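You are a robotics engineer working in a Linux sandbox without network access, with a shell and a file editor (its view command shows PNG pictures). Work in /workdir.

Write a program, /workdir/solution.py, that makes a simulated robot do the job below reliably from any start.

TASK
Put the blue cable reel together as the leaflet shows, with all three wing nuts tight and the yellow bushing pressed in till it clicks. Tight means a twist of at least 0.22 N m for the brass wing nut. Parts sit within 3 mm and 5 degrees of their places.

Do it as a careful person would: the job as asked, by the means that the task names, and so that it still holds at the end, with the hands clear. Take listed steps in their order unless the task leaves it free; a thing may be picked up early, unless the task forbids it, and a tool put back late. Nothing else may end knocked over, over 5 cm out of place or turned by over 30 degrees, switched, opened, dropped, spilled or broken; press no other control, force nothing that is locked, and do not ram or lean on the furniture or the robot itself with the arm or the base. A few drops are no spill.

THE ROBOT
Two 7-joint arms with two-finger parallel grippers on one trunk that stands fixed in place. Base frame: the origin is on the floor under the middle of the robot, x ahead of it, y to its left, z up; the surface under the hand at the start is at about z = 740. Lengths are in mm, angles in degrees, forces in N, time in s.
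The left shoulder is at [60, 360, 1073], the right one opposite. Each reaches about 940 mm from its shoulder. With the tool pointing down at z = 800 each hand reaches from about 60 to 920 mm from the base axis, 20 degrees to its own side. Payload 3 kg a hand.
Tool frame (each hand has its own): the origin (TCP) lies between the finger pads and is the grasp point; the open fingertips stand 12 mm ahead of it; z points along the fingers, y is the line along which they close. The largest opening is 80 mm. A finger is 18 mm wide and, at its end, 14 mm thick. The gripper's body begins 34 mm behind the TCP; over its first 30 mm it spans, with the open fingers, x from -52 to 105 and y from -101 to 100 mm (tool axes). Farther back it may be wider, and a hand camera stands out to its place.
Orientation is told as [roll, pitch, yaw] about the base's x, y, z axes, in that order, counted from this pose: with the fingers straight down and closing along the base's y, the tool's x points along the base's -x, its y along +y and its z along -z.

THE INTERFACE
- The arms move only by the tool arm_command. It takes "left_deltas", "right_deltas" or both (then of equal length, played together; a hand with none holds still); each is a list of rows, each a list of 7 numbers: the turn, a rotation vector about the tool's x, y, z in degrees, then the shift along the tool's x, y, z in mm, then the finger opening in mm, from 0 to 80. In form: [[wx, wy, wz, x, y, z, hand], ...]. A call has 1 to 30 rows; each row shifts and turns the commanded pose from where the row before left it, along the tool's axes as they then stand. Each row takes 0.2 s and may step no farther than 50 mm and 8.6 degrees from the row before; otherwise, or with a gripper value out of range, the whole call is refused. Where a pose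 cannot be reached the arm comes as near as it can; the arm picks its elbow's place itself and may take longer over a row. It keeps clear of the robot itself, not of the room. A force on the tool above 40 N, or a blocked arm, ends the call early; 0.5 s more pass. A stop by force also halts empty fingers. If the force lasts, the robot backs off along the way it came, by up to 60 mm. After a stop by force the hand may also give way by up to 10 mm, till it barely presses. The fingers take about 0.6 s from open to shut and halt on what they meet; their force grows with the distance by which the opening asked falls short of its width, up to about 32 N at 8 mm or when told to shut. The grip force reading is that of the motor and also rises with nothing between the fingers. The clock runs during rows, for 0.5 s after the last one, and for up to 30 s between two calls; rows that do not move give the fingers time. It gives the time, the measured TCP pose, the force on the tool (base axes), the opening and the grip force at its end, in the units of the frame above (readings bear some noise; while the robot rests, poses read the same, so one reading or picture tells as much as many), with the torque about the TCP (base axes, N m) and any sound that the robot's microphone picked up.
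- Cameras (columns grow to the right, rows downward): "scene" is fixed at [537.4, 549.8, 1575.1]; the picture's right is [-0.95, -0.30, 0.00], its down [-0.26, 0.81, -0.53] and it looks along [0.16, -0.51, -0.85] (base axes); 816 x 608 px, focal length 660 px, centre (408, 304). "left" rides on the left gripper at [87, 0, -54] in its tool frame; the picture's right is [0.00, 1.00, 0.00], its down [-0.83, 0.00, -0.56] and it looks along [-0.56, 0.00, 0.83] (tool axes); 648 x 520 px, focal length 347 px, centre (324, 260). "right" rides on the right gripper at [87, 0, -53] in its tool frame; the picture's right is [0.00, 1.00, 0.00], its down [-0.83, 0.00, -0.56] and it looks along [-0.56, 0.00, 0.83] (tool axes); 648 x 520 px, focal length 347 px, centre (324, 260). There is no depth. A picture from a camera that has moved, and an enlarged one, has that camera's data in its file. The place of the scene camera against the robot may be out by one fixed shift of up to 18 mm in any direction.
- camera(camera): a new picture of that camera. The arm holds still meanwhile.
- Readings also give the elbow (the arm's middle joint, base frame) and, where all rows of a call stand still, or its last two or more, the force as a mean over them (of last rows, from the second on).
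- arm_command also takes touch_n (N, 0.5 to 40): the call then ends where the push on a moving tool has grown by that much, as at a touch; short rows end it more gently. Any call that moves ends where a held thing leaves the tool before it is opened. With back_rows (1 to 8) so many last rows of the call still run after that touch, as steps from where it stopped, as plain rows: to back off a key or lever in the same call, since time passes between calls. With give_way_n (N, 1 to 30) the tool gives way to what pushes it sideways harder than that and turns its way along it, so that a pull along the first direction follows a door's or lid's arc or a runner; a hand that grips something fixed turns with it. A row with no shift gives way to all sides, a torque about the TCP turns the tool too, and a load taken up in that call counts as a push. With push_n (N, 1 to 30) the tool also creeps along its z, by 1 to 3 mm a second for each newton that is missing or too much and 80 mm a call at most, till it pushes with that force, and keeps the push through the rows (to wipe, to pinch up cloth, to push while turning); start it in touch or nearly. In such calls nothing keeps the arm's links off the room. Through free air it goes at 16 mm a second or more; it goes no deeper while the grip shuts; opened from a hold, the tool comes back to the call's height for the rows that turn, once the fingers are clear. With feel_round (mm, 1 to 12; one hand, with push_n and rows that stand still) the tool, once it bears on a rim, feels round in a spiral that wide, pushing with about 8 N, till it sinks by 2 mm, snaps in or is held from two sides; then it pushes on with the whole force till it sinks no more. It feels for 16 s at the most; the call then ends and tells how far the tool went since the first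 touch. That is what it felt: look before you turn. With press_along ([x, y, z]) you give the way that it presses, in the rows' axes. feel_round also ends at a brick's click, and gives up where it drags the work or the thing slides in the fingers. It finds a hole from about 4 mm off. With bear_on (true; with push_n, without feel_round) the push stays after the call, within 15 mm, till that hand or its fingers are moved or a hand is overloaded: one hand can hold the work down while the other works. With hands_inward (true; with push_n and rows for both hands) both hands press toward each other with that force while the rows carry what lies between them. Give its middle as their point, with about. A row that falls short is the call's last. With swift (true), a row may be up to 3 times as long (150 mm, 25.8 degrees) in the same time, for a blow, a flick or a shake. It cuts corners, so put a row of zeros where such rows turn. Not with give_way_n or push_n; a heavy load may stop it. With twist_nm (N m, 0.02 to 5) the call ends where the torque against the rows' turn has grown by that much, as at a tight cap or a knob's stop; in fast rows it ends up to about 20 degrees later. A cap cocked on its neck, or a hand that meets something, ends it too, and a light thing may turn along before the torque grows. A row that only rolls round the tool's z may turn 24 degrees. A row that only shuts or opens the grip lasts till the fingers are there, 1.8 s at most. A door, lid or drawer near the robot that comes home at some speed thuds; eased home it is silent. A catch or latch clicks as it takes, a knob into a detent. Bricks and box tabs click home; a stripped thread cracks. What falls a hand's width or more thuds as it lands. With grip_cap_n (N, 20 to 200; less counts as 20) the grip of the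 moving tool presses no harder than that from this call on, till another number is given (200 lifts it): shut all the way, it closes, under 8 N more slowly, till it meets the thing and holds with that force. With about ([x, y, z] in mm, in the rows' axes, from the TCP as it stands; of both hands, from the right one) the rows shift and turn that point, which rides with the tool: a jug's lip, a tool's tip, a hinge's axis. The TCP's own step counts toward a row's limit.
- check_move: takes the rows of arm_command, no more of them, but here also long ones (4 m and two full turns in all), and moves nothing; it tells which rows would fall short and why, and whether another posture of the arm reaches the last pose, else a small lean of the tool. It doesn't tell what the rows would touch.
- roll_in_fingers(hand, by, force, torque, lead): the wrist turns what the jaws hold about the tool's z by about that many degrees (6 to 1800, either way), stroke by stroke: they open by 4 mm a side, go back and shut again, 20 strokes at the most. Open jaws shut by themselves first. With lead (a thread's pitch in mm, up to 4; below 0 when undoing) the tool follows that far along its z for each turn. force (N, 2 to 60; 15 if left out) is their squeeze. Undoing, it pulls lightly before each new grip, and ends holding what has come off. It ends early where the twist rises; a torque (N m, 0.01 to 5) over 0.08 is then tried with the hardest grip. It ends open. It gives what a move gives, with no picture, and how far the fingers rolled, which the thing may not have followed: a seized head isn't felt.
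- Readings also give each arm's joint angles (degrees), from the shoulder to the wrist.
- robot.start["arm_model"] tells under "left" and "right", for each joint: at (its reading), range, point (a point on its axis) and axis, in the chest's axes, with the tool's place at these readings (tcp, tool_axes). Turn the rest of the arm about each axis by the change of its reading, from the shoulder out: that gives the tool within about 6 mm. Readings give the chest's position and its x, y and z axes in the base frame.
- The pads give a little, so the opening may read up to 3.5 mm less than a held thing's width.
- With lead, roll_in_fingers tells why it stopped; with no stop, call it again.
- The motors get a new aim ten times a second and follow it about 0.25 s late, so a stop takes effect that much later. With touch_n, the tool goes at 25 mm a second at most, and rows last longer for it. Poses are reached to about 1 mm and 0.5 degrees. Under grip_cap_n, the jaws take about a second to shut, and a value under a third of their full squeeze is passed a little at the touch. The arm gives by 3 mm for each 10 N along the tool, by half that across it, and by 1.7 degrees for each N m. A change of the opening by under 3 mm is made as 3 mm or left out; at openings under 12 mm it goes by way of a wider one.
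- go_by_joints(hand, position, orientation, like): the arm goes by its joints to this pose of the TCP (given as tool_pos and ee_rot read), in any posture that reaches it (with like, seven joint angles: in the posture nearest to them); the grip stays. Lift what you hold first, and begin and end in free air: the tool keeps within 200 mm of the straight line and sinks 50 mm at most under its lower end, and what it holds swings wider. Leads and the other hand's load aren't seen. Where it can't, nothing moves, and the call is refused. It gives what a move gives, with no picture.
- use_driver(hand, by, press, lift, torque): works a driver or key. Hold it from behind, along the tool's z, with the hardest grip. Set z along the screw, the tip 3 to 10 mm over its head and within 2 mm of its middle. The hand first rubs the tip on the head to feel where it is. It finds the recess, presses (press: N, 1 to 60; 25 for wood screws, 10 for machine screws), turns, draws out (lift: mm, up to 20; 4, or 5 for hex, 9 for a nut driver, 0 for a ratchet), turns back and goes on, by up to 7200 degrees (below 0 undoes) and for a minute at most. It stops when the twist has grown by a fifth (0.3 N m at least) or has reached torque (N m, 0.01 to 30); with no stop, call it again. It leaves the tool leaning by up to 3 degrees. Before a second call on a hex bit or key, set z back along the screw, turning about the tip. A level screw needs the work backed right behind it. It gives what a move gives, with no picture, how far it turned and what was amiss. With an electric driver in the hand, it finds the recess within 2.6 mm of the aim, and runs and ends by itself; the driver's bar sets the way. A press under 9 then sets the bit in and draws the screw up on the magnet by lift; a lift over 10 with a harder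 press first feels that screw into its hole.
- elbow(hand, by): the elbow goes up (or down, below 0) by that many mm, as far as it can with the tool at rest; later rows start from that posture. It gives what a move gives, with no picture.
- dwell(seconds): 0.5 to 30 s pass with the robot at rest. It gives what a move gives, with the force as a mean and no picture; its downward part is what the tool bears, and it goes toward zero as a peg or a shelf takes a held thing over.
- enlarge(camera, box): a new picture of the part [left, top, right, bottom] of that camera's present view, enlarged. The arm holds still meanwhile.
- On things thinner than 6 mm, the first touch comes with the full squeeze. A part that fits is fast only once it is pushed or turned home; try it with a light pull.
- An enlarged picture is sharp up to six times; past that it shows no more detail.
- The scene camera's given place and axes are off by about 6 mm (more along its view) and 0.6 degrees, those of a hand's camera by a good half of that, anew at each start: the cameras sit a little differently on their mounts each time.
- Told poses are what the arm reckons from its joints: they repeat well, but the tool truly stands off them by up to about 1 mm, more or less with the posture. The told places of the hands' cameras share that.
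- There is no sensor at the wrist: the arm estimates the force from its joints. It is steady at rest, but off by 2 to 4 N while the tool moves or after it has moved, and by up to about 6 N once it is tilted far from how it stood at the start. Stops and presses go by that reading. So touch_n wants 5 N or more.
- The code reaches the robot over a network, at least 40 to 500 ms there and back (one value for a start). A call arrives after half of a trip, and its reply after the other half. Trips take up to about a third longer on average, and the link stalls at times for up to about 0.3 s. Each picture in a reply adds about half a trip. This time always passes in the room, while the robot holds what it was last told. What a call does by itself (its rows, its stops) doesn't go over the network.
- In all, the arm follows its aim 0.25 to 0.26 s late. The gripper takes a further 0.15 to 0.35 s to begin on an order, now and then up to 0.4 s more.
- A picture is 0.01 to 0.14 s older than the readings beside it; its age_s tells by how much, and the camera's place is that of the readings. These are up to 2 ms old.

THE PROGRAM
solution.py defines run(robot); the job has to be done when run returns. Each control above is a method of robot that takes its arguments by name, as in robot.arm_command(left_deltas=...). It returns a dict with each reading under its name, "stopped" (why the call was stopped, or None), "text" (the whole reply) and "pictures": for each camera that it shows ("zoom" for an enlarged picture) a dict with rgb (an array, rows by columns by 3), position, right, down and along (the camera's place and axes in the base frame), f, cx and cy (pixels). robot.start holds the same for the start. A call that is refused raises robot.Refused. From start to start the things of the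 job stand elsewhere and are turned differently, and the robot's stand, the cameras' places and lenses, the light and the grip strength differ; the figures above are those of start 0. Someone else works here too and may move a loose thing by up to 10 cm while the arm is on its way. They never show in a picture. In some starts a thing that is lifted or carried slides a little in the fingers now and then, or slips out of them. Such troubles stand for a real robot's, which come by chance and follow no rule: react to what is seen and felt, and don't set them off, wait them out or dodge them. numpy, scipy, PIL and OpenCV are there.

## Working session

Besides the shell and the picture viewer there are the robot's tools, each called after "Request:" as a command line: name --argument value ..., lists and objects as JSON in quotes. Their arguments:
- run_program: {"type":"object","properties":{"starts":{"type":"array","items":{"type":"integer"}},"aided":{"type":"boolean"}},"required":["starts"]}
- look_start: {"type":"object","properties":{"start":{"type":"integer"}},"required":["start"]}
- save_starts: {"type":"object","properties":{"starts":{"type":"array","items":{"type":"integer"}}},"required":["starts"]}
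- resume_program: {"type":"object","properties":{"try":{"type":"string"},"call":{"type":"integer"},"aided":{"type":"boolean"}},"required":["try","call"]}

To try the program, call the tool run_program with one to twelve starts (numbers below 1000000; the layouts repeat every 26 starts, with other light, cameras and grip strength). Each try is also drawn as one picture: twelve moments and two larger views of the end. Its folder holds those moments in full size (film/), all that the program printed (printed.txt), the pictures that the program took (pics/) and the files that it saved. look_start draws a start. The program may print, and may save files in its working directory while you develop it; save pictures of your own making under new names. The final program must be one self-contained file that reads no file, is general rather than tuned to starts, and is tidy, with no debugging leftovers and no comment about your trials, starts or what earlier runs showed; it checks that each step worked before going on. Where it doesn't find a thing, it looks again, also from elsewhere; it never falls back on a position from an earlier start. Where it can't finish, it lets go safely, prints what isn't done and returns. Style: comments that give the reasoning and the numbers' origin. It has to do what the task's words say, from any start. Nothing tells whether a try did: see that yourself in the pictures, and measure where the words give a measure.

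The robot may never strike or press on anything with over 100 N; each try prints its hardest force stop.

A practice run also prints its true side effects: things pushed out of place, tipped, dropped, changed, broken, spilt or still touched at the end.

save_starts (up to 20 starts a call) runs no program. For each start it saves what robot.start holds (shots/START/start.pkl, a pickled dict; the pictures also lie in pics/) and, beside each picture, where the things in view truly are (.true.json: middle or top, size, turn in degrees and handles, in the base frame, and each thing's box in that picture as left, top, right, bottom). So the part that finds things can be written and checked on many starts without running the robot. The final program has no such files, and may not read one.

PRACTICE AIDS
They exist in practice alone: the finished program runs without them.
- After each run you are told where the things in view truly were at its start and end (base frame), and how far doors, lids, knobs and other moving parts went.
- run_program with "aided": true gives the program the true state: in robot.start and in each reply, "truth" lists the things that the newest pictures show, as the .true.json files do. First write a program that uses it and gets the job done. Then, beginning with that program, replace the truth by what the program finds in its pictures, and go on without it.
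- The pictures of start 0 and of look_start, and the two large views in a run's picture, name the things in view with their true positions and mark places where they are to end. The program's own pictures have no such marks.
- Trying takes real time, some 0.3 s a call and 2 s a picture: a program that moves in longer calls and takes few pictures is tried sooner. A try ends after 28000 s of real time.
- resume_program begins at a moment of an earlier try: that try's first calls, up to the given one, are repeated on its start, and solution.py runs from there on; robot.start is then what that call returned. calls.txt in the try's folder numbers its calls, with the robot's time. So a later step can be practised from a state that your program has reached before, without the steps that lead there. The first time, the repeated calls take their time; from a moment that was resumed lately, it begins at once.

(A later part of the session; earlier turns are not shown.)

```bash
cd /workdir && cat src/c_vision.py src/d_arm.py
```

```text
# ---------------------------------------------------------------- seeing

class View:
    """One picture of a hand camera, with the hand's state when it was taken."""

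    def __init__(self, picture, arm):
        self.arm, self.tool, self.opening = arm, arm.pose, arm.width
        self.told = nudge(*picture["position"])
        axes = np.transpose([picture["right"], picture["down"], picture["along"]])
        self.told[:3, :3] = Rotation.from_matrix(axes).as_matrix()
        self.focal = picture["f"]
        self.centre = np.array([picture["cx"], picture["cy"]]) - 0.5
        rgb = np.asarray(picture["rgb"], np.float32)
        # Warmth is red against blue whatever the brightness, on about the scale of the other three.
        self.rgb = np.dstack([rgb, 150 * (rgb[..., 0] - rgb[..., 2]) / (rgb[..., 0] + rgb[..., 2] + 16)])
        self.slopes = {}

    @property
    def pose(self):
        return self.told @ self.arm.mount

    def pixels(self, points):
        """Where points of the camera's frame appear."""
        return points[..., :2] / np.maximum(points[..., 2:], 1.0) * self.focal + self.centre

    def on_plane(self, pixels, z):
        rays = np.append((pixels - self.centre) / self.focal, np.ones((len(pixels), 1)), 1) @ self.pose[:3, :3].T
        return self.pose[:3, 3] + rays * (z - self.pose[2, 3]) / np.minimum(rays[:, 2:], -1e-3)

    def project(self, to_camera, edges):
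        """Pixels of edge samples, and the edges' outward normals in the picture."""
        at, ahead, outside = (self.pixels(apply(to_camera, edges[:, :3] + 0.1 * step))
                              for step in (0, edges[:, 3:6], edges[:, 6:9]))
        normals = (ahead - at) @ [[0, 1], [-1, 0]]
        normals *= np.where(np.sum(normals * (outside - at), 1, keepdims=True) < 0, -1, 1)
        return at, normals / (norm(normals, axis=1, keepdims=True) + 1e-9)

    def inside(self, pixels, border):
        return np.all((pixels > border) & (pixels < np.array(self.rgb.shape[1::-1]) - 1 - border), -1)

    def visible_edges(self, part, pose, others=()):
        """The part's edge samples that neither it, the fingers nor the other parts hide."""
        eye = apply(inv(pose), self.pose[:3, 3])
        edges = part.edges(eye)
        edges = edges[self.inside(self.pixels(apply(inv(self.pose) @ pose, edges[:, :3])), 4)]
        if not len(edges):
            return edges
        sight = eye - edges[:, :3]
        length = norm(sight, axis=1)[:, None]
        # Lines of sight are sampled up to 45 mm short of the lens, where the hand's own body begins.
        steps = np.minimum(np.r_[1.5:12:1.5, 12:length.max():4], length - 45) / length
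        rays = edges[:, None, :3] + sight[:, None] * steps[..., None]
        hidden = part.solid(rays)
        in_tool = apply(inv(self.tool) @ pose, rays)
        hidden |= in_hand(in_tool, self.opening, 1.0) & (in_tool[..., 2] > -33)
        for other, other_pose in others:
            hidden |= other.solid(apply(inv(other_pose) @ pose, rays))
        return edges[~hidden.any(1)]

    def sample(self, image, pixels):
        pixels = pixels.astype(np.float32)
        return cv2.remap(image, pixels[..., 0], pixels[..., 1], cv2.INTER_LINEAR, borderMode=cv2.BORDER_REPLICATE)

    def slope(self, blur):
        """Colour gradients along columns and rows, per pixel."""
        if blur not in self.slopes:
            smooth = cv2.GaussianBlur(self.rgb, (0, 0), blur)
            self.slopes[blur] = np.gradient(smooth, axis=(1, 0))
        return self.slopes[blur]

    def match(self, to_camera, edges, reach):
        """For each sample the best edge within reach (pixels): its place, normal and strength."""
        at, normals = self.project(to_camera, edges)
        steps = np.arange(-reach - 2.5, reach + 2.6, 0.5)
        across = at[:, None] + normals[:, None] * steps[:, None]
        along = (normals @ [[0, 1], [-1, 0]])[:, None]
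        profile = np.mean([self.sample(self.rgb, across + k * along) for k in (-2, -1, 0, 1, 2)], 0)
        strength = contrast(2 * gaussian_filter1d(profile, 1.6, axis=1, order=1), edges[:, None, 9:])[:, 4:-4]
        before, middle, after = strength[:, :-2], strength[:, 1:-1], strength[:, 2:]
        peaks = np.where((middle >= before) & (middle > after), np.maximum(middle, 0), 0)
        best = np.arange(len(at)), np.argmax(np.sqrt(peaks) / (1 + (steps[5:-5] / reach) ** 2), 1)
        a, b, c = before[best], middle[best], after[best]
        offset = steps[5:-5][best[1]] + np.clip(0.25 * (a - c) / np.minimum(a - 2 * b + c, -1e-6), -0.5, 0.5)
        return at + normals * offset[:, None], normals, peaks[best]


FAINT = 1.5     # grey levels per pixel: about the steepest slope that grain and wood figure make


def contrast(slopes, tints):
    """How well outward colour slopes suit the edges' tints."""
    return np.where(tints.any(-1), -np.sum(slopes * tints, -1), norm(slopes[..., :3], axis=-1))


def search(part, view, seeds, shifts, others=()):
    """Of all seed poses moved by all shifts, the one whose edges lie best on the picture's."""
    camera = inv(view.pose)
    best, best_score = seeds[0], -np.inf
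    # The blur is matched to the grid's pitch, so that no edge falls between two tries.
    pitch = norm(shifts[1] - shifts[0]) * view.focal / norm((camera @ seeds[0])[:3, 3] + camera[:3, :3] @ UP * part.height / 2)
    blur = float(np.clip(round(pitch) / 2, 1, 5))
    by_column, by_row = view.slope(blur)
    for seed in seeds:
        edges = view.visible_edges(part, seed, others)
        if len(edges) < 8:
            continue
        normals = view.project(camera @ seed, edges)[1]
        pixels = view.pixels(apply(camera @ seed, edges[:, :3]) + (shifts @ camera[:3, :3].T)[:, None])
        slopes = view.sample(by_column, pixels) * normals[:, :1] + view.sample(by_row, pixels) * normals[:, 1:]
        along = (view.sample(by_column, pixels) * normals[:, 1:] - view.sample(by_row, pixels) * normals[:, :1])[..., :3]
        strength = contrast(slopes, edges[:, 9:]) - np.where(edges[:, 9:].any(1), 0, norm(along, axis=-1))
        scores = np.mean(strength / (abs(strength) + norm(along, axis=-1) + 4 * FAINT / blur), 1)
        if scores.max() > best_score:
            best, best_score = nudge(*shifts[scores.argmax()]) @ seed, scores.max()
    return best


def solve(views, edge_sets, to_camera, sigma):
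    """Robust least squares: the parameters that lay the edges on the pictures.

    to_camera(parameters, i) is the part's pose in the camera of view i, and sigma tells how far
    each parameter may be from zero. Also returns the share of samples that met an edge.
    """
    sigma = np.maximum(sigma, 1e-3)
    values = np.zeros(len(sigma))
    used = [i for i, edges in enumerate(edge_sets) if len(edges)]
    if sum(map(len, edge_sets)) < 8:
        return values, 0.0
    for reach in (14, 10, 8, 6, 4, 3, 2, 2) if views[0].arm.doubt > 1 else (6, 4, 3, 2, 2):
        matches = {i: views[i].match(to_camera(values, i), edge_sets[i], reach) for i in used}
        strength = np.concatenate([matches[i][2] for i in used])

        def misses(trial):
            return np.concatenate([np.sum((views[i].pixels(apply(to_camera(trial, i), edge_sets[i][:, :3]))
                                           - matches[i][0]) * matches[i][1], 1) for i in used])

        start = misses(values)
        jacobian = np.transpose([(misses(values + 0.01 * axis) - start) / 0.01 for axis in np.eye(len(sigma))])
        step = np.zeros(len(sigma))
        for _ in range(8):
            weights = strength / (strength + 2 * FAINT) / (1 + ((start + jacobian @ step) * 3 / reach) ** 2) ** 2
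            step = -np.linalg.solve(jacobian.T @ (jacobian * weights[:, None]) + np.diag(sigma ** -2.0),
                                    jacobian.T @ (weights * start) + values / sigma ** 2)
        values = values + step
    return values, np.mean((abs(misses(values)) < 1.2) & (strength > 2 * FAINT))


def fit(part, view, pose, sigma, others=(), frame=None):
    """Refines a pose. sigma: its freedom along and about the axes of frame (the part's own if none)."""
    frame = pose if frame is None else frame
    camera, local = inv(view.pose) @ frame, inv(frame) @ pose
    values, share = solve([view], [view.visible_edges(part, pose, others)],
                          lambda trial, _: camera @ nudge(*trial) @ local, sigma)
    return frame @ nudge(*values) @ local, share


def calibrate(views, pose):
    """Finds the error of the camera's mount from views of the lower flange from several sides.

    The task gives that error as about 3 mm and 0.3 degrees, and the arm's own as up to 1 mm.
    """
    arm = views[0].arm
    sigma = [5, 5, 10] + [4, 4, 4, 0.4, 0.4, 0.4] + [0.2, 0.2, 0.2] * len(views)
    cameras = [inv(view.told) for view in views]

    def to_camera(values, i):
        return (inv(arm.mount @ nudge(*values[3:9])) @ cameras[i] @ nudge(*values[9 + 3 * i:12 + 3 * i])
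                @ pose @ nudge(*values[:2], rz=values[2]))

    edge_sets = [view.visible_edges(LowerFlange, pose) for view in views]
    values, share = solve(views, edge_sets, to_camera, sigma)
    arm.mount, arm.doubt = arm.mount @ nudge(*values[3:9]), 0.3
    return pose @ nudge(*values[:2], rz=values[2]), share


REGION = np.array([(450, -560), (980, 560)])    # the part of the table that the hands can reach


def scan(part, views, floor, count):
    """The likeliest places of an upright part: its crown is slid over plan views at its height."""
    z = floor + part.crown[0, 2]
    xs, ys = np.meshgrid(*(np.arange(*ends, dtype=float) for ends in REGION.T), indexing="ij")
    plane = np.stack([xs, ys, np.full_like(xs, z)], -1)
    tints = np.unique(part.crown[:, 9:], axis=0)
    fields = np.zeros((len(tints), 2, *xs.shape), np.float32)
    for view in views:
        pixels = view.pixels(apply(inv(view.pose), plane))
        plan = cv2.GaussianBlur(view.sample(view.rgb, pixels), (0, 0), 1.2)
        for field, tint in zip(fields, tints):
            slope = np.array(np.gradient(plan @ tint))
            field -= slope / (norm(slope, axis=0) + 4 * FAINT) * view.inside(pixels, 3)
    half = int(part.radius) + 2
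    best, best_yaw = np.full(xs.shape, -np.inf), np.zeros(xs.shape)
    for yaw in around(60) if part is Stave else [0]:
        turn = nudge(rz=yaw)
        cells = np.round(apply(turn, part.crown[:, :3])[:, :2]).astype(int) + half
        score = 0
        for field, tint in zip(fields, tints):
            mine = (part.crown[:, 9:] == tint).all(1)
            for axis in (0, 1):
                kernel = np.zeros((2 * half + 1, 2 * half + 1), np.float32)
                np.add.at(kernel, tuple(cells[mine].T), apply(turn, part.crown[mine, 6:9])[:, axis])
                score = score + cv2.filter2D(field[axis], -1, kernel, borderType=cv2.BORDER_CONSTANT)
        best_yaw[score > best] = yaw
        best = np.maximum(best, score)
    peaks = np.argwhere((best == maximum_filter(best, half)) & (best > 0.08 * len(part.crown)))
    peaks = sorted(map(tuple, peaks), key=lambda cell: -best[cell])[:count]
    return [upright(plane[cell], floor, best_yaw[cell]) for cell in peaks]


def yellow_spots(view, part):
    """Places on the table where the picture has a yellow patch of about the part's size."""
    warmth = cv2.GaussianBlur(view.rgb[..., 3], (0, 0), 1)
    table = view.pixels(apply(inv(view.pose), grid(200, 8) + (750, view.pose[1, 3], TABLE)))
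    # Measured against the table's warmth, the staves' shade is up to 25 higher and brass 30 to 80.
    table = view.sample(warmth, table[None, view.inside(table, 0)])
    _, _, stats, middles = cv2.connectedComponentsWithStats(np.uint8(warmth > np.median(table[table > 10]) + 28))
    places = view.on_plane(middles, TABLE + part.height / 2)
    sizes = np.sqrt(stats[:, cv2.CC_STAT_AREA]) * norm(places - view.pose[:3, 3], axis=1) / view.focal
    return [upright(place, TABLE) for place, size in zip(places, sizes / part.radius)
            if 0.6 < size < 2.4 and np.all((place[:2] > REGION[0]) & (place[:2] < REGION[1]))]


def locate(part, view, guess, span, spread=180, others=()):
    """Finds a standing part within span of a guess and spread of its yaw: its pose and fit."""
    spread, step, doubt = min(spread, part.symmetry / 2), 8 if part is Nut else 3, view.arm.doubt
    seeds = [guess @ nudge(rz=yaw) for yaw in np.arange(-(spread // step), spread // step + 1) * step]
    sigma = 5, 5, doubt, doubt / 10, doubt / 10, 10 if part.symmetry else 0
    pose, share = max((fit(part, view, start, sigma, others) for start in
                       (guess, search(part, view, seeds, grid(span, max(span / 12, 0.8)), others))),
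                      key=lambda result: result[1])
    return upright(pose[:3, 3], guess[2, 3], heading(pose[:3, 0])), share


# ---------------------------------------------------------------- moving

CRUISE = 975.0      # TCP height at which even a held stave clears the rods and the finished reel
REACH = 800.0       # level reach from a shoulder with the fingers down, from the task's figures


def hand_pose(place, yaw, lean=np.zeros(3)):
    """The tool pointing down at a yaw, then leaned by a level rotation vector. The camera looks along the yaw."""
    return nudge(*place, *lean) @ nudge(rz=yaw) @ DOWN


def yaw_and_lean(tool):
    """The inverse of hand_pose."""
    axis = np.cross(UP, -tool[:3, 2])
    lean = axis / (norm(axis) + 1e-12) * tilt(tool)
    return heading((nudge(0, 0, 0, *-lean) @ tool @ DOWN)[:3, 0]), lean


class Arm:
    def __init__(self, robot, side):
        self.robot, self.side = robot, side
        self.outward = 1 if side == "left" else -1
        self.shoulder = nudge(60, 360 * self.outward, 1073)
        self.mount = np.eye(4)              # the camera's true place against its told one
        self.doubt = 4.0                    # how far that may be out, until it is calibrated
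        self.grip = 80.0
        self.note(robot.start)
        self.aim = self.pose                # where the next row starts from

    def note(self, reply):
        self.pose = nudge(*reply[self.side + "_tool_pos"])
        self.pose[:3, :3] = Rotation.from_euler("xyz", reply[self.side + "_ee_rot"], degrees=True).as_matrix()
        self.pose = self.pose @ DOWN
        self.width = reply[self.side + "_grip_width"]
        self.force = np.array(reply[self.side + "_force"])
        self.torque = np.array(reply[self.side + "_ft_torque"])

    def wrist(self, tool):
        """The last joint's angle from the middle of its range: it follows the yaw less the arm's bearing."""
        bearing = heading(tool[:3, 3] - self.shoulder[:3, 3])
        return wrap(yaw_and_lean(tool)[0] - bearing + 45 * self.outward)

    def path(self, start, goal, step, turn):
        """Poses on a straight line, turning the way round that avoids the wrist's stop."""
        (yaw, lean), (goal_yaw, goal_lean) = yaw_and_lean(start), yaw_and_lean(goal)
        swing = self.wrist(goal) - self.wrist(start)
        swing += wrap(goal_yaw - yaw - swing)
        shift = goal[:3, 3] - start[:3, 3]
        count = int(max(norm(shift) / step, np.hypot(swing, norm(goal_lean - lean)) / turn) - 1e-6) + 1
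        return [hand_pose(start[:3, 3] + shift * part, yaw + swing * part, lean + (goal_lean - lean) * part)
                for part in np.arange(1, count + 1) / count]

    def rows(self, poses):
        steps = [inv(a) @ b for a, b in zip([self.aim] + poses, poses)]
        return [[*np.round([*turn_of(step), *step[:3, 3]], 4).tolist(), float(self.grip)] for step in steps]

    def command(self, rows, **options):
        """Plays rows; the reply's text covers all the calls that this takes."""
        text = ""
        for first in range(0, len(rows), 30):
            reply = self.robot.arm_command(**{self.side + "_deltas": rows[first:first + 30]}, **options)
            self.note(reply)
            text += reply["text"]
            if reply["stopped"] or "out of reach" in reply["text"]:
                break
        return {**reply, "text": text}

    def move(self, goal=None, grip=None, step=45.0, turn=8.0, rest=0, **options):
        """A straight move, followed by rest rows. Returns the robot's reply."""
        goal = self.aim if goal is None else goal
        self.grip = self.grip if grip is None else grip
        way = inv(self.aim) @ goal
        reply = self.command(self.rows(self.path(self.aim, goal, step, turn) + [goal] * rest), **options)
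        miss = inv(goal) @ self.pose
        if reply["stopped"] or "out of reach" in reply["text"] or "push_n" in options:
            self.aim = self.pose
        elif norm(way[:3, 3]) > 3 or norm(turn_of(way)) > 3:
            # Part of the miss is lasting, more so after a long way; the next move makes up for that part.
            self.aim = goal @ nudge(*miss[:3, 3] * (0.8 if norm(way[:3, 3]) > 60 else 0.35), *0.3 * turn_of(miss))
        else:
            self.aim = goal
        return reply

    def go(self, goal, **options):
        """A move through free air, which has to arrive."""
        reply = self.move(goal, **options)
        if norm(self.pose[:3, 3] - goal[:3, 3]) > 6 or norm(turn_of(inv(goal) @ self.pose)) > 4:
            if "left the tool" in reply["text"]:
                raise Dropped
            raise Stuck(f"the {self.side} hand did not get to {goal[:3, 3].round()}: {reply['stopped'] or 'out of reach'}")

    def rise(self, z=CRUISE):
        if self.pose[2, 3] < z - 3:
            self.go(at_height(self.aim, z))

    def travel(self, goal, grip=None, z=CRUISE):
        """Up, across and down, so that the hand passes over everything on the table."""
        z = max(z, goal[2, 3]) if goal[2, 3] < z - 30 or goal[2, 3] > z else goal[2, 3]
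        self.rise(min(z, CRUISE))
        self.go(at_height(goal, z), grip=grip, rest=1)
        if goal[2, 3] < z:
            self.go(goal, rest=1)

    def reaches(self, *goals):
        """Whether the hand can go through these poses in turn, clear of the robot itself."""
        poses = []
        for start, goal in zip([self.aim, *goals], goals):
            poses += self.path(start, goal, 400, 75)
        return "fall short" not in self.robot.check_move(**{self.side + "_deltas": self.rows(poses)[:30]})["text"]

        self.move(grip=opening, rest=2)

    def look(self):
        return View(self.robot.camera(camera=self.side)["pictures"][self.side], self)

    def within_reach(self, tool, slack=30):
        """The pose, drawn in towards the shoulder if need be."""
        offset = (tool - self.shoulder)[:2, 3]
        return nudge(*offset * min((REACH - slack) / norm(offset) - 1, 0)) @ tool

    def park(self):
        self.travel(hand_pose((480, 400 * self.outward, 1000), 0))


class Dropped(Exception):
    """The part is no longer in the fingers."""
```

```bash
cd /workdir && sed -n 1,330p src/e_job.py
```

```text
# ---------------------------------------------------------------- the job

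class Comb:
    """The stand that the staves come in; only ever an obstacle. Its x is the staves' x."""
    name, radius, height = "comb", 138.0, 24.0

    @staticmethod
    def solid(points):
        return (abs(points[..., 0]) < 97) & (abs(points[..., 1]) < 102) & (abs(points[..., 2] - 12) < 12)


class Thing:
    def __init__(self, part, pose):
        self.part, self.pose = part, pose


@functools.lru_cache(None)
def cloud(part):
    """Points that fill a part, close enough together to catch a rod."""
    across, up = np.arange(-part.radius, part.radius + 1, 3.0), np.arange(part.height - 0.5, 0, -4.0)
    points = np.stack(np.meshgrid(across, across, up), -1).reshape(-1, 3)
    return points[part.solid(points)]


def is_clear(tool, opening, obstacles, margin=4.0):
    """Whether the hand, and the room behind it, is clear of the obstacles."""
    return not any(in_hand(apply(inv(tool) @ pose, cloud(part)), opening, margin).any()
                   for part, pose in obstacles if apart(pose, tool) < part.radius + 170)


# For each part: the opening to come with, the width read when it is held, the height of the grip
# over its foot, and the opening at which to let go of it among its neighbours.
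Grip = collections.namedtuple("Grip", "opening width height release")
GRIPS = {Tube: Grip(56, 31.8, 83, 44), Stave: Grip(30, 7.2, 92, 20), UpperFlange: Grip(70, 44.8, 29.5, 60),
         Nut: Grip(30, 13.6, 15.5, 24), Bushing: Grip(64, 39.0, 26, 48)}

# The least share of a part's edges that has to be met in a picture. Wrong places meet about half.
SURE = {LowerFlange: 0.55, UpperFlange: 0.65, Tube: 0.6, Stave: 0.62, Nut: 0.45, Bushing: 0.5, Rod: 0.4}


def grasps(part):
    """Poses of the tool in the part's frame, each with its cost."""
    above = GRIPS[part].height * UP
    if part is Stave:
        # Off the middle, or leaning, the hand gets to the back of the comb too.
        return [(nudge(*Stave.axis) @ nudge(rz=offset) @ hand_pose(above - Stave.axis, yaw, (along, across, 0)),
                 abs(offset) * 3 + abs(along) * 6 + abs(across) * 20)
                for yaw in (-90, 90) for offset in (0, -10, 10) for along in (0, -8, 8, -15, 15)
                for across in (0, -3, -6, 3, 6)]
    if part is Nut:
        # The pads hold the hub; the wings fit between them up to 30 degrees askew.
        return [(hand_pose(above, yaw + askew), abs(askew) * 10) for yaw in (0, 180) for askew in (0, -18, 18)]
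    return [(hand_pose(above, yaw), 0) for yaw in around(12)]


def squared(part, held):
    """A part's pose in the tool's frame once the pads have centred it and turned it flat to them."""
    tcp = inv(held)[:3, 3]
    if part is Stave:
        normal = unit(heading(tcp - Stave.axis))
        middle = Stave.axis + norm(Stave.axis) * normal + tcp[2] * UP
    else:
        normal, middle = unit(heading(held[1, :3])), tcp[2] * UP
    normal = held[:3, :3] @ normal
    held = nudge(0, 0, 0, *np.degrees(np.cross(normal, (0, np.sign(normal[1]), 0)))) @ held
    return nudge(y=-apply(held, middle)[1]) @ held


def leaning_grasps(part):
    """For a small part under the reel's rim: the hand leans 22 degrees towards its camera."""
    yaws = around(24) if part is Bushing else [90 * k + askew for k in range(4) for askew in (0, -22, 22)]
    return [(hand_pose((GRIPS[part].height + 1.5) * UP, yaw, 22 * unit(yaw - 90)), 0) for yaw in yaws]


class Assembly:
    def __init__(self, robot):
        self.left, self.right = self.arms = Arm(robot, "left"), Arm(robot, "right")
        self.reel = None        # pose of the lower flange
        self.fitted = []        # (part, pose in the lower flange's frame) of all that is in place
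        self.loose = []         # the things on the table

    # ---- what is where

    def arm_for(self, pose):
        """The hand on that side of the reel, with the other one out of its way."""
        arm, other = self.arms if pose[1, 3] > 0 else self.arms[::-1]
        if other.pose[1, 3] * other.outward < 350 or other.pose[2, 3] < CRUISE:
            other.park()
        return arm

    def on_reel(self):
        return [(part, self.reel @ pose) for part, pose in self.fitted]

    def obstacles(self, but=None):
        return ([(LowerFlange, self.reel)] + self.on_reel()
                + [(thing.part, thing.pose) for thing in self.loose if thing is not but])

    def things(self, part):
        return [thing for thing in self.loose if thing.part is part]

    def look_round(self, arm, place):
        """Two pictures of the table round a place: from the robot's side, and from the arm's own."""
        views = []
        for yaw, back in ((0, 110), (-80 * arm.outward, 130)):
            arm.travel(arm.within_reach(hand_pose((*(place - back * unit(yaw)[:2]), 1015), yaw), 60), grip=80)
            views.append(arm.look())
        return views

    @staticmethod
    def detect(part, views, count):
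        """Up to count standing parts of a kind, the surest first."""
        floor = TABLE + 8 * (part is Stave)     # the comb's base is 8 mm thick
        found = []
        if part in (Nut, Bushing):
            guesses = distinct([spot for view in views for spot in yellow_spots(view, part)], 10)
        else:
            guesses = scan(part, views, floor, count + (1 if part.radius > 100 else 3))
        for guess in guesses:
            # Each picture is fitted on its own, as the cameras need not be calibrated yet. From
            # afar a model is too small to tell anything.
            near = sorted((view for view in views if apart(view.pose, guess) < 300 + part.radius * 1.5
                           and len(view.visible_edges(part, guess)) > 40), key=lambda view: apart(view.pose, guess))
            fits = [locate(part, view, guess, 10, 6 if part is Stave else 180) for view in near[:3]]
            if fits:
                fits.sort(key=lambda item: -item[1])
                found.append((fits[0][0], np.mean([share for _, share in fits[:2]])))
        found.sort(key=lambda item: -item[1])
        return distinct([pose for pose, share in found if share > SURE[part]], part.radius)[:count]

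    def survey(self):
        """Finds all parts, looking from more places for as long as one is missing."""
        wanted = {LowerFlange: 1, UpperFlange: 1, Tube: 1, Stave: 6, Nut: 3, Bushing: 1}
        found = {part: [] for part in wanted}
        views = []
        for x, y in ((710, 230), (780, 120), (720, 350)):
            for side in (-1, 1):
                views += self.look_round(self.arm_for(nudge(y=side)), np.array([x, side * y]))
            found = {part: found[part] if len(found[part]) == count else self.detect(part, views, count)
                     for part, count in wanted.items()}
            missing = [part.name for part, count in wanted.items() if len(found[part]) < count]
            if not missing:
                break
        else:
            raise Stuck("could not find every " + ", ".join(missing))
        self.reel = found.pop(LowerFlange)[0]
        self.loose = [Thing(part, pose) for part, poses in found.items() for pose in poses]
        middle = np.mean(found[Stave], 0)
        self.loose.append(Thing(Comb, upright(middle[:3, 3] - 4 * middle[:3, 0], TABLE, heading(middle[:3, 0]))))
        self.stave_side = nudge(y=middle[1, 3])

    def find_again(self, arm, thing):
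        """Looks for a thing that is not where it was; others of its kind do not count."""
        others = [pose for part, pose in self.obstacles(thing) if part is thing.part]
        views = []
        for shift in ((0, 0), (70, 0), (0, 120), (0, -120)):
            views += self.look_round(arm, thing.pose[:2, 3] + shift)
            for pose in self.detect(thing.part, views, len(others) + 1):
                if all(apart(pose, other) > 20 for other in others):
                    thing.pose = pose
                    return
        raise Stuck(f"lost the {thing.part.name}")

    def top_flange(self):
        """The flange by which the reel is seen from above, and its pose in the reel's frame."""
        return next((item for item in self.fitted if item[0] is UpperFlange), (LowerFlange, np.eye(4)))

    def see_reel(self, view, held=(), close=False):
        """Updates the reel's pose from a picture. False if it is not about where it was.

        From close by too little of it is seen to search for it; then it is only trimmed.
        """
        part, local = self.top_flange()
        others = [item for item in self.on_reel() if item[0] is not part] + list(held)
        if close:
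            pose, share = fit(part, view, self.reel @ local, (0.5, 0.5, 0.3, 0, 0, 0.1), others)
        else:
            pose, share = locate(part, view, self.reel @ local, 12, 9, others)
        if share > SURE[part]:
            self.reel = at_height(pose @ inv(local), TABLE)
        return share > SURE[part] - 0.2 * close

    def look_at_reel(self, arm, yaw=0.0, z=CRUISE):
        """Finds the reel anew from straight above, also if it has been moved."""
        for _ in range(3):
            arm.travel(arm.within_reach(hand_pose((*(self.reel[:3, 3] - 40 * unit(yaw))[:2], z), yaw)))
            view = arm.look()
            if self.see_reel(view):
                return view
            part, local = self.top_flange()
            for guess in scan(part, [view], TABLE + local[2, 3], 2):
                if apart(guess, self.reel) < 150:
                    yaw_before = heading((self.reel @ local)[:3, 0])
                    pose = locate(part, view, guess @ nudge(rz=yaw_before), 12)[0]
                    self.reel = at_height(pose @ inv(local), TABLE)
                    break
            z += 25
        raise Stuck("lost sight of the reel")

    # ---- getting ready

    def best_place(self):
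        """Where the reel is in reach of both hands and leaves the most room round the other parts."""
        stave_arm, other_arm = self.arms if self.stave_side[1, 3] > 0 else self.arms[::-1]
        room = {Nut: 115, Bushing: 75}      # from the rim, for the hand's body beside them

        def cost(place):
            # The farthest stave stands 72 mm beyond the middle.
            total = (3 * max(apart(place, stave_arm.shoulder) - (REACH - 85), 0)
                     + 3 * max(apart(place, other_arm.shoulder) - (REACH - 35), 0) + 0.03 * apart(place, self.reel))
            way = np.linspace(self.reel[:2, 3], place[:2, 3], 10)
            for thing in self.loose:
                points = apply(thing.pose, cloud(thing.part)[::7])[:, :2]
                gaps = norm(points[:, None] - way, axis=2).min(0) - LowerFlange.radius
                total += 50 * max(min(12, gaps[0] - 2) - gaps.min(), 0)
                if thing.part in room:
                    total += max(room[thing.part] - apart(place, thing.pose) + LowerFlange.radius, 0) / 2
            return total

        # No nearer than x = 670, where the arms still have room to work side by side.
        return min((upright((x, y), TABLE) for x in range(670, 810, 5) for y in range(-60, 81, 5)), key=cost)

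    def draw_reel_near(self):
        """Slides the lower flange into the hands' common reach by one of its rods."""
        arm = self.arm_for(self.stave_side)
        for _ in range(3):
            self.look_at_reel(arm)
            shift = (self.best_place() - self.reel)[:3, 3]
            if norm(shift) < 12:
                return
            # Drawn by the leading rod, the flange follows without turning.
            rod = max(apply(self.reel, LowerFlange.rods), key=lambda rod: rod @ shift)
            yaw = heading(rod - self.reel[:3, 3])
            tool = min((hand_pose(rod + 100 * UP, yaw + flip) for flip in (0, 180)), key=lambda t: abs(arm.wrist(t)))
            arm.travel(at_height(tool, TABLE + 150), grip=36)
            before = self.reel
            if not self.see_reel(arm.look()):
                continue
            tool = self.reel @ inv(before) @ tool
            arm.go(at_height(tool, TABLE + 150))
            if not arm.move(tool, step=8, touch_n=8)["stopped"]:
                arm.set_grip(0)
                if arm.width > 3:
                    arm.move(nudge(*shift) @ arm.aim, step=8, touch_n=12)
                    self.reel = nudge(*(arm.pose - tool)[:2, 3]) @ self.reel
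                arm.set_grip(30)
        self.look_at_reel(arm)

    def calibrate_cameras(self):
        for arm in (self.arm_for(nudge(y=-self.stave_side[1, 3])), None):
            arm = arm or self.arm_for(self.stave_side)
            views = [self.look_at_reel(arm, yaw * arm.outward, z) for yaw, z in ((55, 950), (-25, 975), (-110, 930), (-190, 960))]
            self.reel, share = calibrate(views, self.reel)
            if share < SURE[LowerFlange]:
                raise Stuck(f"the {arm.side} camera's pictures do not agree")

    # ---- taking a part

    def choose_grasp(self, arm, thing, options, targets=()):
        """The best grasp that is clear and in reach, both where the thing is and at one of the targets."""
        grip, obstacles = GRIPS[thing.part], self.obstacles(thing)
        ranked = []
        for (grasp, cost), target in itertools.product(options, targets or [None]):
            tools = [pose @ grasp for pose in (thing.pose, target) if pose is not None]
            # The wrist joint, 210 mm behind the TCP, is what has to be within the arm's reach.
            stretch = max(apart(tool @ nudge(z=-210), arm.shoulder) for tool in tools) - REACH
            wrist = max(abs(arm.wrist(tool)) for tool in tools)
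            if stretch < 12 and wrist < 170:
                ranked.append((cost + 10 * max(stretch + 8, 0) + wrist / 3 + 5 * max(wrist - 145, 0), grasp, target, tools))
        tries = 0
        for _, grasp, target, tools in sorted(ranked, key=lambda item: item[0]):
            if is_clear(tools[0], grip.opening, obstacles) and all(is_clear(tool, grip.release, obstacles, 1) for tool in tools[1:]):
                if arm.reaches(*[at_height(tool, z) for tool in tools for z in (CRUISE, tool[2, 3], CRUISE)]):
                    return grasp, target
                tries += 1
                if tries > 12:
                    break
        return None, None

    def grip(self, arm, thing, grasp):
        """Looks closely and grips. False if the thing was not there; its pose is then found anew."""
        part, grip = thing.part, GRIPS[thing.part]
        opening = 50 if part is Nut and abs(grasp[0, 1]) > 0.8 else grip.opening       # across the wings
        # Beside the reel a leaning hand has to come in along its fingers.
        way = UP if part is Stave else -(thing.pose @ grasp)[:3, 2]
        hover = nudge(*way * (32 + part.height - grip.height)) @ thing.pose @ grasp
        arm.travel(nudge(*way * (CRUISE - hover[2, 3]) / way[2]) @ hover, grip=opening)
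        arm.go(hover, rest=2)
        view = arm.look()
        pose, share = locate(part, view, thing.pose, 12, 16)
        if part is Stave:       # it may lean in the comb
            pose, share = fit(part, view, pose, (2, 2, 0.3, 0.3, 1.5, 3))
        if share > SURE[part]:
            thing.pose = pose
            tool = pose @ grasp
            if is_clear(tool, opening, self.obstacles(thing), 1):
                arm.go(nudge(*way * (18 + part.height - grip.height)) @ tool)
                if not arm.move(tool, step=5, rest=1, touch_n=8)["stopped"]:
                    arm.set_grip(0)
                    if opening > grip.opening and arm.width > 25 or abs(arm.width - grip.width) < 3:
                        return True
                    arm.set_grip(opening)
        arm.go(nudge(*way * (CRUISE - arm.pose[2, 3]) / way[2]) @ arm.aim)
        self.find_again(arm, thing)
        return False

    def move_aside(self, arm, thing):
        """Takes a small part from under the reel's rim and sets it down where there is room."""
        def cost(place):
            gaps = [apart(place, pose) - part.radius - (130 if part in (LowerFlange, UpperFlange) else 50)
                    for part, pose in self.obstacles(thing)]
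            return apart(place, thing.pose) - 10 * min(min(gaps), 0)

        place = min((upright((x, y * arm.outward), TABLE) for x in range(590, 760, 10) for y in range(180, 400, 10)), key=cost)
        shift = nudge(*(place - thing.pose)[:2, 3])
        grasp, _ = self.choose_grasp(arm, thing, leaning_grasps(thing.part), [shift @ thing.pose])
        if grasp is None:
            raise Stuck(f"no room to grip the {thing.part.name}")
        if self.grip(arm, thing, grasp):
            taken = arm.pose
            arm.go(taken @ nudge(z=(taken[2, 3] - CRUISE) / abs(taken[2, 2])))
            arm.travel(nudge(z=10) @ shift @ taken)
            arm.move(nudge(z=-2) @ shift @ taken, step=3, touch_n=5)
            arm.set_grip(arm.width + 20)
            thing.pose = shift @ thing.pose
            arm.rise()

    def take(self, thing, targets):
        """Picks a thing up so that it can go to one of the targets (poses in the reel's frame).

        Returns the arm, the thing's pose in the tool's frame and the target.
```

```bash
cd /workdir && sed -n 331,700p src/e_job.py; cat dev/wrap.py
```

```text
        """
        for _ in range(6):
            arm = self.arm_for(thing.pose)
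            grasp, target = self.choose_grasp(arm, thing, grasps(thing.part), [self.reel @ t for t in targets])
            if grasp is None and thing.part in (Nut, Bushing):
                self.move_aside(arm, thing)
            elif grasp is None:
                raise Stuck(f"no way to grip the {thing.part.name}")
            elif self.grip(arm, thing, grasp):
                held = squared(thing.part, inv(arm.pose) @ thing.pose)
                arm.go(nudge(z=25) @ arm.aim, step=6)
                return arm, held, None if target is None else inv(self.reel) @ target
        raise Stuck(f"could not grip the {thing.part.name}")

    # ---- putting a part in its place

    @staticmethod
    def see_held(view, part, held):
        """The pose of a part in the fingers, where it can slide and swing between the pads."""
        if abs(view.opening - GRIPS[part].width) > 4:
            raise Dropped
        tool = view.tool
        seeds = [tool @ nudge(ry=swing) @ held for swing in range(-12, 13, 2)]
        rough = search(part, view, seeds, grid(8, 1, tool[:3, [0, 2]].T))
        fits = [fit(part, view, start, (3, 0.7, 3, 0.7, 3, 2 if part.symmetry else 0), frame=tool)
                for start in (tool @ held, rough)]
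        pose, share = fits[1] if fits[1][1] > fits[0][1] + 0.05 else fits[0]
        return inv(tool) @ pose if share > 0.4 else held

    def aim_at(self, arm, part, held, target, heights):
        """Brings the held part over its target, stopping at each height to look at both.

        Returns the part's pose in the tool's frame, and the last picture.
        """
        for _ in range(3):
            arm.travel(nudge(z=heights[0]) @ self.reel @ target @ inv(held))
            for height in heights:
                if height < heights[0]:
                    arm.go(nudge(z=heights[0]) @ self.reel @ target @ inv(held))
                    arm.move(nudge(z=height) @ self.reel @ target @ inv(held), step=10, rest=2, touch_n=8)
                view = arm.look()
                held = self.see_held(view, part, held)
                # The upper flange hides the reel, which was looked at just before it was fetched.
                if part is not UpperFlange and not self.see_reel(view, [(part, view.tool @ held)], height < 50):
                    self.look_at_reel(arm)
                    break
            else:
                return held, view
        raise Stuck("lost sight of the reel")

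    def lower(self, arm, held, target, entry, touch):
        """Lowers the held part by touch from entry mm over its target. Returns how high it stays."""
        seat = self.reel @ target @ inv(held)
        arm.go(nudge(z=entry + 8) @ seat, step=10, rest=1)
        arm.go(nudge(z=entry + 3) @ seat, step=3, rest=1)
        arm.move(nudge(z=-4) @ seat, step=3, touch_n=touch)
        if arm.width < 3:
            raise Dropped
        return (arm.pose - seat)[2, 3]

    def is_seated(self, arm, thing, target):
        """Lets go, and checks in a picture that the part is within the task's 3 mm and 5 degrees."""
        part = thing.part
        arm.set_grip(GRIPS[part].release)
        arm.go(nudge(z=40) @ arm.aim, step=10, rest=2)
        view, goal = arm.look(), self.reel @ target
        others = [item for item in self.on_reel() if item[0] is not UpperFlange]
        thing.pose, share = fit(part, view, goal, (2, 2, 2, 1.5, 1.5, 2 if part.symmetry else 0), others)
        miss = inv(goal) @ thing.pose
        return share > SURE[part] and norm(miss[:3, 3]) < 3 and norm(turn_of(miss)) < 4

    def put_in(self, thing, targets, heights, entry, touch=6):
        """Takes a thing to one of its places. heights: where to look on the way; entry: where it starts to bear."""
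        for _ in range(4):
            try:
                arm, held, target = self.take(thing, targets)
                for _ in range(5):
                    held, _ = self.aim_at(arm, thing.part, held, target, heights)
                    if self.lower(arm, held, target, entry, touch) < 2.5:
                        break
                    arm.go(nudge(z=12) @ arm.aim, step=6)
                else:
                    raise Stuck(f"the {thing.part.name} does not go into its place")
                if self.is_seated(arm, thing, target):
                    self.loose.remove(thing)
                    self.fitted.append((thing.part, target))
                    return arm
            except Dropped:
                self.find_again(self.arm_for(thing.pose), thing)
        raise Stuck(f"the {thing.part.name} does not stay in its place")

    # ---- the leaflet's steps

    def fit_tube(self):
        # The spigot stands 13 mm proud of the tube's seat.
        self.put_in(self.things(Tube)[0], [nudge(z=17, rz=yaw) for yaw in around(12)], (115, 28), 13)

    def fit_staves(self):
        """The three on the far side first, as the leaflet shows, then the near ones."""
        yaw = heading(self.reel[:3, 0])
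        for angle in sorted(around(6) + 30, key=lambda angle: abs(wrap(angle + yaw))):
            slot = nudge(z=8, rz=angle) @ nudge(*-Stave.axis)
            shoulder = self.arm_for(self.stave_side).shoulder
            stave = min(self.things(Stave), key=lambda thing: apart(thing.pose, shoulder))
            self.put_in(stave, [slot], (130, 22), 9)

    def fit_upper_flange(self):
        flange = self.things(UpperFlange)[0]
        self.look_at_reel(self.arm_for(flange.pose))
        # The rods' tips meet its underside 19 mm before it seats.
        self.put_in(flange, [nudge(z=96, rz=yaw) for yaw in around(3)], (45,), 20, touch=8)

    def hold_reel(self, holder, rod):
        """Presses the reel down with shut fingers, leaning away from the hand that turns a nut."""
        centre = at_height(self.reel, TABLE + 111)[:3, 3]       # on the upper flange's plate
        # At least 130 degrees round from the rod the two hands clear each other.
        angles = [angle for angle in around(36) if abs(wrap(angle - heading(rod - centre))) >= 130]
        for angle in sorted(angles, key=lambda angle: abs(wrap(angle - 95 * holder.outward))):
            tool = hand_pose(centre + 96 * unit(angle) + 14 * UP, angle + 180, 38 * unit(angle + 90))
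            outside = nudge(*60 * unit(angle)) @ at_height(tool, CRUISE)
            if holder.reaches(outside, tool):
                holder.travel(outside, grip=0)
                holder.go(nudge(z=15) @ tool, rest=1)
                if holder.move(nudge(z=-12) @ tool, step=3, touch_n=6)["stopped"]:
                    holder.move(rest=5, push_n=10, bear_on=True, press_along=(-holder.pose[2, :3]).tolist())
                    return outside
        raise Stuck("the other hand cannot hold the reel")

    def start_nut(self, arm, held, target):
        """Sets the held nut on its rod, whose tip then reaches 5 mm into it. Returns the rod's pose."""
        for _ in range(4):
            held, view = self.aim_at(arm, Nut, held, target, (90, 26))
            rod, share = locate(Rod, view, at_height(self.reel @ target, TABLE), 4, 0, [(Nut, view.tool @ held)])
            here = inv(self.reel) @ nudge(*(rod - self.reel @ target)[:2, 3]) @ self.reel @ target if share > SURE[Rod] else target
            height = self.lower(arm, held, here, 11, 5)
            if height > 9:
                arm.move(rest=3, push_n=4, feel_round=2)
                height = (arm.pose @ held)[2, 3] - (self.reel @ here)[2, 3]
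            if 3 < height < 9:
                return arm.pose @ held
            arm.go(nudge(z=15) @ arm.aim, step=6)
        raise Stuck("the wing nut does not go on its rod")

    def wind_back(self, arm, start):
        """Lets go of the nut, turns back over its wings and takes a new grip."""
        arm.set_grip(GRIPS[Nut].release)
        arm.go(at_height(arm.aim, start[2, 3] + 22), rest=1)
        back = arm.wrist(start) - arm.wrist(arm.aim)
        arm.move(nudge(*arm.aim[:3, 3]) @ nudge(rz=back) @ nudge(*-arm.aim[:3, 3]) @ arm.aim, turn=22)
        arm.go(nudge(z=14) @ start)
        if arm.move(start, step=5, touch_n=10)["stopped"]:
            raise Stuck("the fingers land on the wing nut")
        arm.set_grip(0)
        if arm.width < 9:
            raise Stuck("the wing nut is not on its rod")

    def screw_down(self, arm, holder, nut):
        """Half turns, clockwise from above, until the twist shows that the nut is tight.

        The thread has a pitch of 1 mm and some 12 half turns. Past the seat the twist grows by
        0.003 N m a degree; the reading has a bias and scatters by 0.07 N m.
        """
        start, free, strained, outside = arm.pose, [], [], None
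        for stroke in range(22):
            if stroke == 3:
                outside = self.hold_reel(holder, nut[:3, 3])
            if stroke < 9:
                # The first turns need a light push to catch the thread.
                options = {"push_n": 3} if stroke < 3 else {}
                arm.move(arm.aim @ nudge(rz=179), turn=15, twist_nm=0.4, **options)
            else:
                for step in range(12):
                    arm.move(arm.aim @ nudge(rz=15), turn=5, rest=2)
                    # In the first 30 degrees the fingers are only catching up with the wings.
                    if stroke == 9 and step > 1:
                        free.append(arm.torque[2])
                    elif step > 1 or strained:
                        strained.append(arm.torque[2] - np.median(free))
                    if len(strained) > 3 and sorted(strained[-4:])[1] > 0.33 or arm.width > 17.5:
                        arm.set_grip(GRIPS[Nut].release)
                        arm.rise()
                        holder.go(nudge(z=15) @ holder.aim)
                        holder.go(outside)
                        return
            if stroke == 0:
                top = arm.pose[2, 3]
            # The grip follows the nut down, but keeps the fingertips off the flange.
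            self.wind_back(arm, at_height(start, max(top - 0.4 * (stroke + 1), top - 4.5)))
        raise Stuck("a wing nut does not get tight")

    def fit_nuts(self):
        rods = sorted(LowerFlange.rods, key=lambda rod: apply(self.reel, rod)[1])
        for rod, nut in zip(rods, sorted(self.things(Nut), key=lambda thing: thing.pose[1, 3])):
            for _ in range(4):
                try:
                    arm, held, _ = self.take(nut, [])
                    holder = self.arms[arm is self.left]
                    # The half turns are centred so that the camera stays on the side away from the holder.
                    tool = hand_pose(apply(self.reel, rod) + 111 * UP, 85 * arm.outward * -1 + 90)
                    target = inv(self.reel) @ upright(tool[:3, 3], tool[2, 3], heading((tool @ held)[:3, 0]))
                    self.screw_down(arm, holder, self.start_nut(arm, held, target))
                    break
                except Dropped:
                    self.find_again(self.arm_for(nut.pose), nut)
            else:
                raise Stuck("a wing nut keeps slipping")
            self.loose.remove(nut)
            self.fitted.append((Nut, inv(self.reel) @ upright(apply(self.reel, rod), TABLE + 111, yaw_and_lean(arm.pose)[0])))

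    def fit_bushing(self):
        bushing = self.things(Bushing)[0]
        # Dropped in the collar it rests 1 mm over its seat, with its cap 12 mm over its foot.
        arm = self.put_in(bushing, [nudge(z=116, rz=yaw) for yaw in around(12)], (80, 26), 11)
        top = apply(self.reel, 138 * UP)
        tool = hand_pose(top + FINGERTIP * UP, yaw_and_lean(arm.pose)[0])
        # Opened by 22 mm, the fingertips bear on the cap on both sides of its bore.
        arm.go(nudge(z=8) @ tool, grip=22, rest=3)
        heard, rest = "", arm.force[2]
        heard += arm.move(nudge(z=-6) @ tool, step=2, touch_n=6)["text"]
        while "snap" not in heard and "click" not in heard and arm.force[2] - rest < 36 and arm.aim[2, 3] > tool[2, 3] - 20:
            heard += arm.move(nudge(z=-1.5) @ arm.aim, rest=1)["text"]
        arm.rise()
        if "snap" not in heard and "click" not in heard:
            raise Stuck("the bushing did not click")


def run(robot):
    job = Assembly(robot)
    steps = [("finding the parts", job.survey), ("drawing the lower flange near", job.draw_reel_near),
             ("checking the cameras", job.calibrate_cameras), ("axle tube", job.fit_tube),
             ("drawing the lower flange near", job.draw_reel_near), ("staves", job.fit_staves),
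             ("upper flange", job.fit_upper_flange), ("wing nuts", job.fit_nuts), ("bushing", job.fit_bushing)]
    for index, (name, step) in enumerate(steps):
        try:
            step()
        except Stuck as reason:
            print(f"Stopped: {reason}. Not done: {', '.join(name for name, _ in steps[index:])}.")
            break
    else:
        print("The reel is together.")
    for arm in job.arms:
        arm.park()


# ================= DEV WRAPPER =================
import pickle as _pk, sys as _sys, traceback as _tb, time as _time
np.set_printoptions(precision=1,suppress=True,linewidth=220)
_LOG=open('log.txt','w'); _print=print
def _log(*a): _print(*a,file=_LOG,flush=True)
def print(*a): _print(*a); _log(*a)
_T0=_time.time()
_S=dict(n=0,truth={},views=[],fits=[])
_NAMES={'lower flange':'lower reel flange','upper flange':'upper reel flange','axle tube':'axle tube','stave':'barrel stave','wing nut':'brass wing nut','bushing':'axle bushing'}
def _d(T): return '%s y%.1f t%.1f'%(T[:3,3],heading(T[:3,0]),tilt(T))
def _who(k=2):
    f=_sys._getframe(k); out=[]
    while f and len(out)<2:
        n=f.f_code.co_name
        if n not in('move','go','command','set_grip','rise','travel','<listcomp>','<lambda>','w','look','<genexpr>') and not n.startswith('_'): out.append(n)
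        f=f.f_back
    return '<'.join(out)
class _Robot:
    def __init__(s,r): s.r=r; s.start=r.start; s.Refused=r.Refused
    def __getattr__(s,name):
        def w(**kw):
            r=getattr(s.r,name)(**kw); _S['n']+=1; _S['last']=r
            if name=='camera': _S['truth']=r.get('truth',[])
            if name=='check_move' and 'fall short' in r['text']: _log(_S['n'],'check',r['text'][:170].replace('\n',' '))
            return r
        return w
_cmd=Arm.command
def _command(s,rows,**kw):
    r=_cmd(s,rows,**kw)
    extra=[l for l in r['text'].split('\n') if not l.startswith(('t:','left_','right_','chest','left joints','right joints'))]
    y,l=yaw_and_lean(s.pose)
    if 'thud' in r['text'] or 'left the tool' in r['text']: _print('DROP',_S['n'],_who(),s.pose[:3,3])
    extra=[e.replace('the force on the tool changed by as much as was asked','touch').replace('; the commanded pose is now the measured one','') for e in extra]
    _log(_S['n'],s.side[0],_who(),s.pose[:3,3],'y%.1f l%.1f'%(y,norm(l)),'f',s.force,'m%.2f'%s.torque[2],'w',s.width,'q7 %d'%r[s.side+'_joint angles'][6],'t%d r%d'%(r['t'],_time.time()-_T0),' '.join(extra)[:260])
    return r
Arm.command=_command
_look=Arm.look
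def _lk(s):
    v=_look(s); v.n=_S['n']; v.truth=_S['truth']
    _S['views'].append(dict(n=v.n,side=s.side,tool=v.tool,opening=v.opening,truth=v.truth,who=_who(),mount=s.mount)); return v
Arm.look=_lk
def _err(part,T,v):
    ts=[t for t in getattr(v,'truth',[]) if t['name']==_NAMES.get(part.name)]
    if not ts: return ''
    c=apply(T,np.array([-3.9 if part is Stave else 0,0,part.height/2])); t=min(ts,key=lambda t:norm(c-t['centre']))
    ye=wrap(heading(T[:3,0])-t['yaw']-(90 if part is Stave else 0),part.symmetry) if part.symmetry else 0
    return 'ERR %s y%.1f truetilt %s'%(c-t['centre'],ye,t.get('tilt'))
_fit=fit
def fit(part,view,pose,sigma,others=(),frame=None):
    T,sh=_fit(part,view,pose,sigma,others,frame); who=_who(); views=[view]
    if _S['fits'] and _S['fits'][-1]['views']==[view.n] and abs(_S['fits'][-1]['T']-T).max()<.3: return T,sh
    _S['fits'].append(dict(part=part.name,views=[v.n for v in views],T=T,T0=pose,share=sh,who=who,others=[(p.name,q) for p,q in others]))
    if 'detect' not in who: _log('    fit',who,part.name,[v.n for v in views],'%.2f'%sh,_d(T),_err(part,T,views[-1]),('inhand %s %s'%((inv(frame)@T)[:3,3],turn_of(inv(frame)@T@inv(pose)@frame)) if frame is not None else ''))
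    return T,sh
_cal=calibrate
def calibrate(views,pose):
    T,sh=_cal(views,pose); m=views[0].arm.mount
    _log('    CAL',views[0].arm.side,'%.2f'%sh,m[:3,3],np.round(turn_of(m),2).tolist(),_d(T),_err(LowerFlange,T,views[-1])); _S['mount_'+views[0].arm.side]=m
    return T,sh
_run=run
def _save(job,name):
    _S.setdefault('states',{})[_S['n']]=dict(name=name,reel=job.reel,fitted=[(p.name,q) for p,q in job.fitted],loose=[(t.part.name,t.pose) for t in job.loose],mounts=[a.mount for a in job.arms],grips=[a.grip for a in job.arms],extra={k:v for k,v in vars(job).items() if k not in('left','right','arms','reel','fitted','loose')})
    _log('== STATE',_S['n'],name)
def _load(job,st):
    P={p.name:p for p in(LowerFlange,UpperFlange,Tube,Stave,Nut,Bushing,Comb)}
    job.reel=np.array(st['reel']); job.fitted=[(P[p],np.array(q)) for p,q in st['fitted']]; job.loose=[Thing(P[p],np.array(q)) for p,q in st['loose']]
    for a,m,g in zip(job.arms,st['mounts'],st['grips']): a.mount=np.array(m); a.doubt=.3; a.grip=g; _S['mount_'+a.side]=a.mount
    for k,v in st['extra'].items(): setattr(job,k,np.array(v))
for _n in('calibrate_cameras','fit_tube','fit_staves','fit_upper_flange','fit_nuts','fit_bushing'):
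    def _mk(f,n=_n):
        def g(s,*a): r=f(s,*a); _save(s,n); return r
        g.__name__='_g'; return g
    setattr(Assembly,_n,_mk(getattr(Assembly,_n)))
def _truth(arm,*names):
    v=arm.look(); _log('   TRUE',[(t['name'][-5:],t['centre'],t['yaw'],t.get('tilt')) for t in v.truth if any(n in t['name'] for n in names)]); return v
def run(robot):
    try: globals().get('experiment',_run)(_Robot(robot))
    except Exception: print(_tb.format_exc()[-700:])
    _S.pop('last',None); _pk.dump(_S,open('log.pkl','wb'))
```

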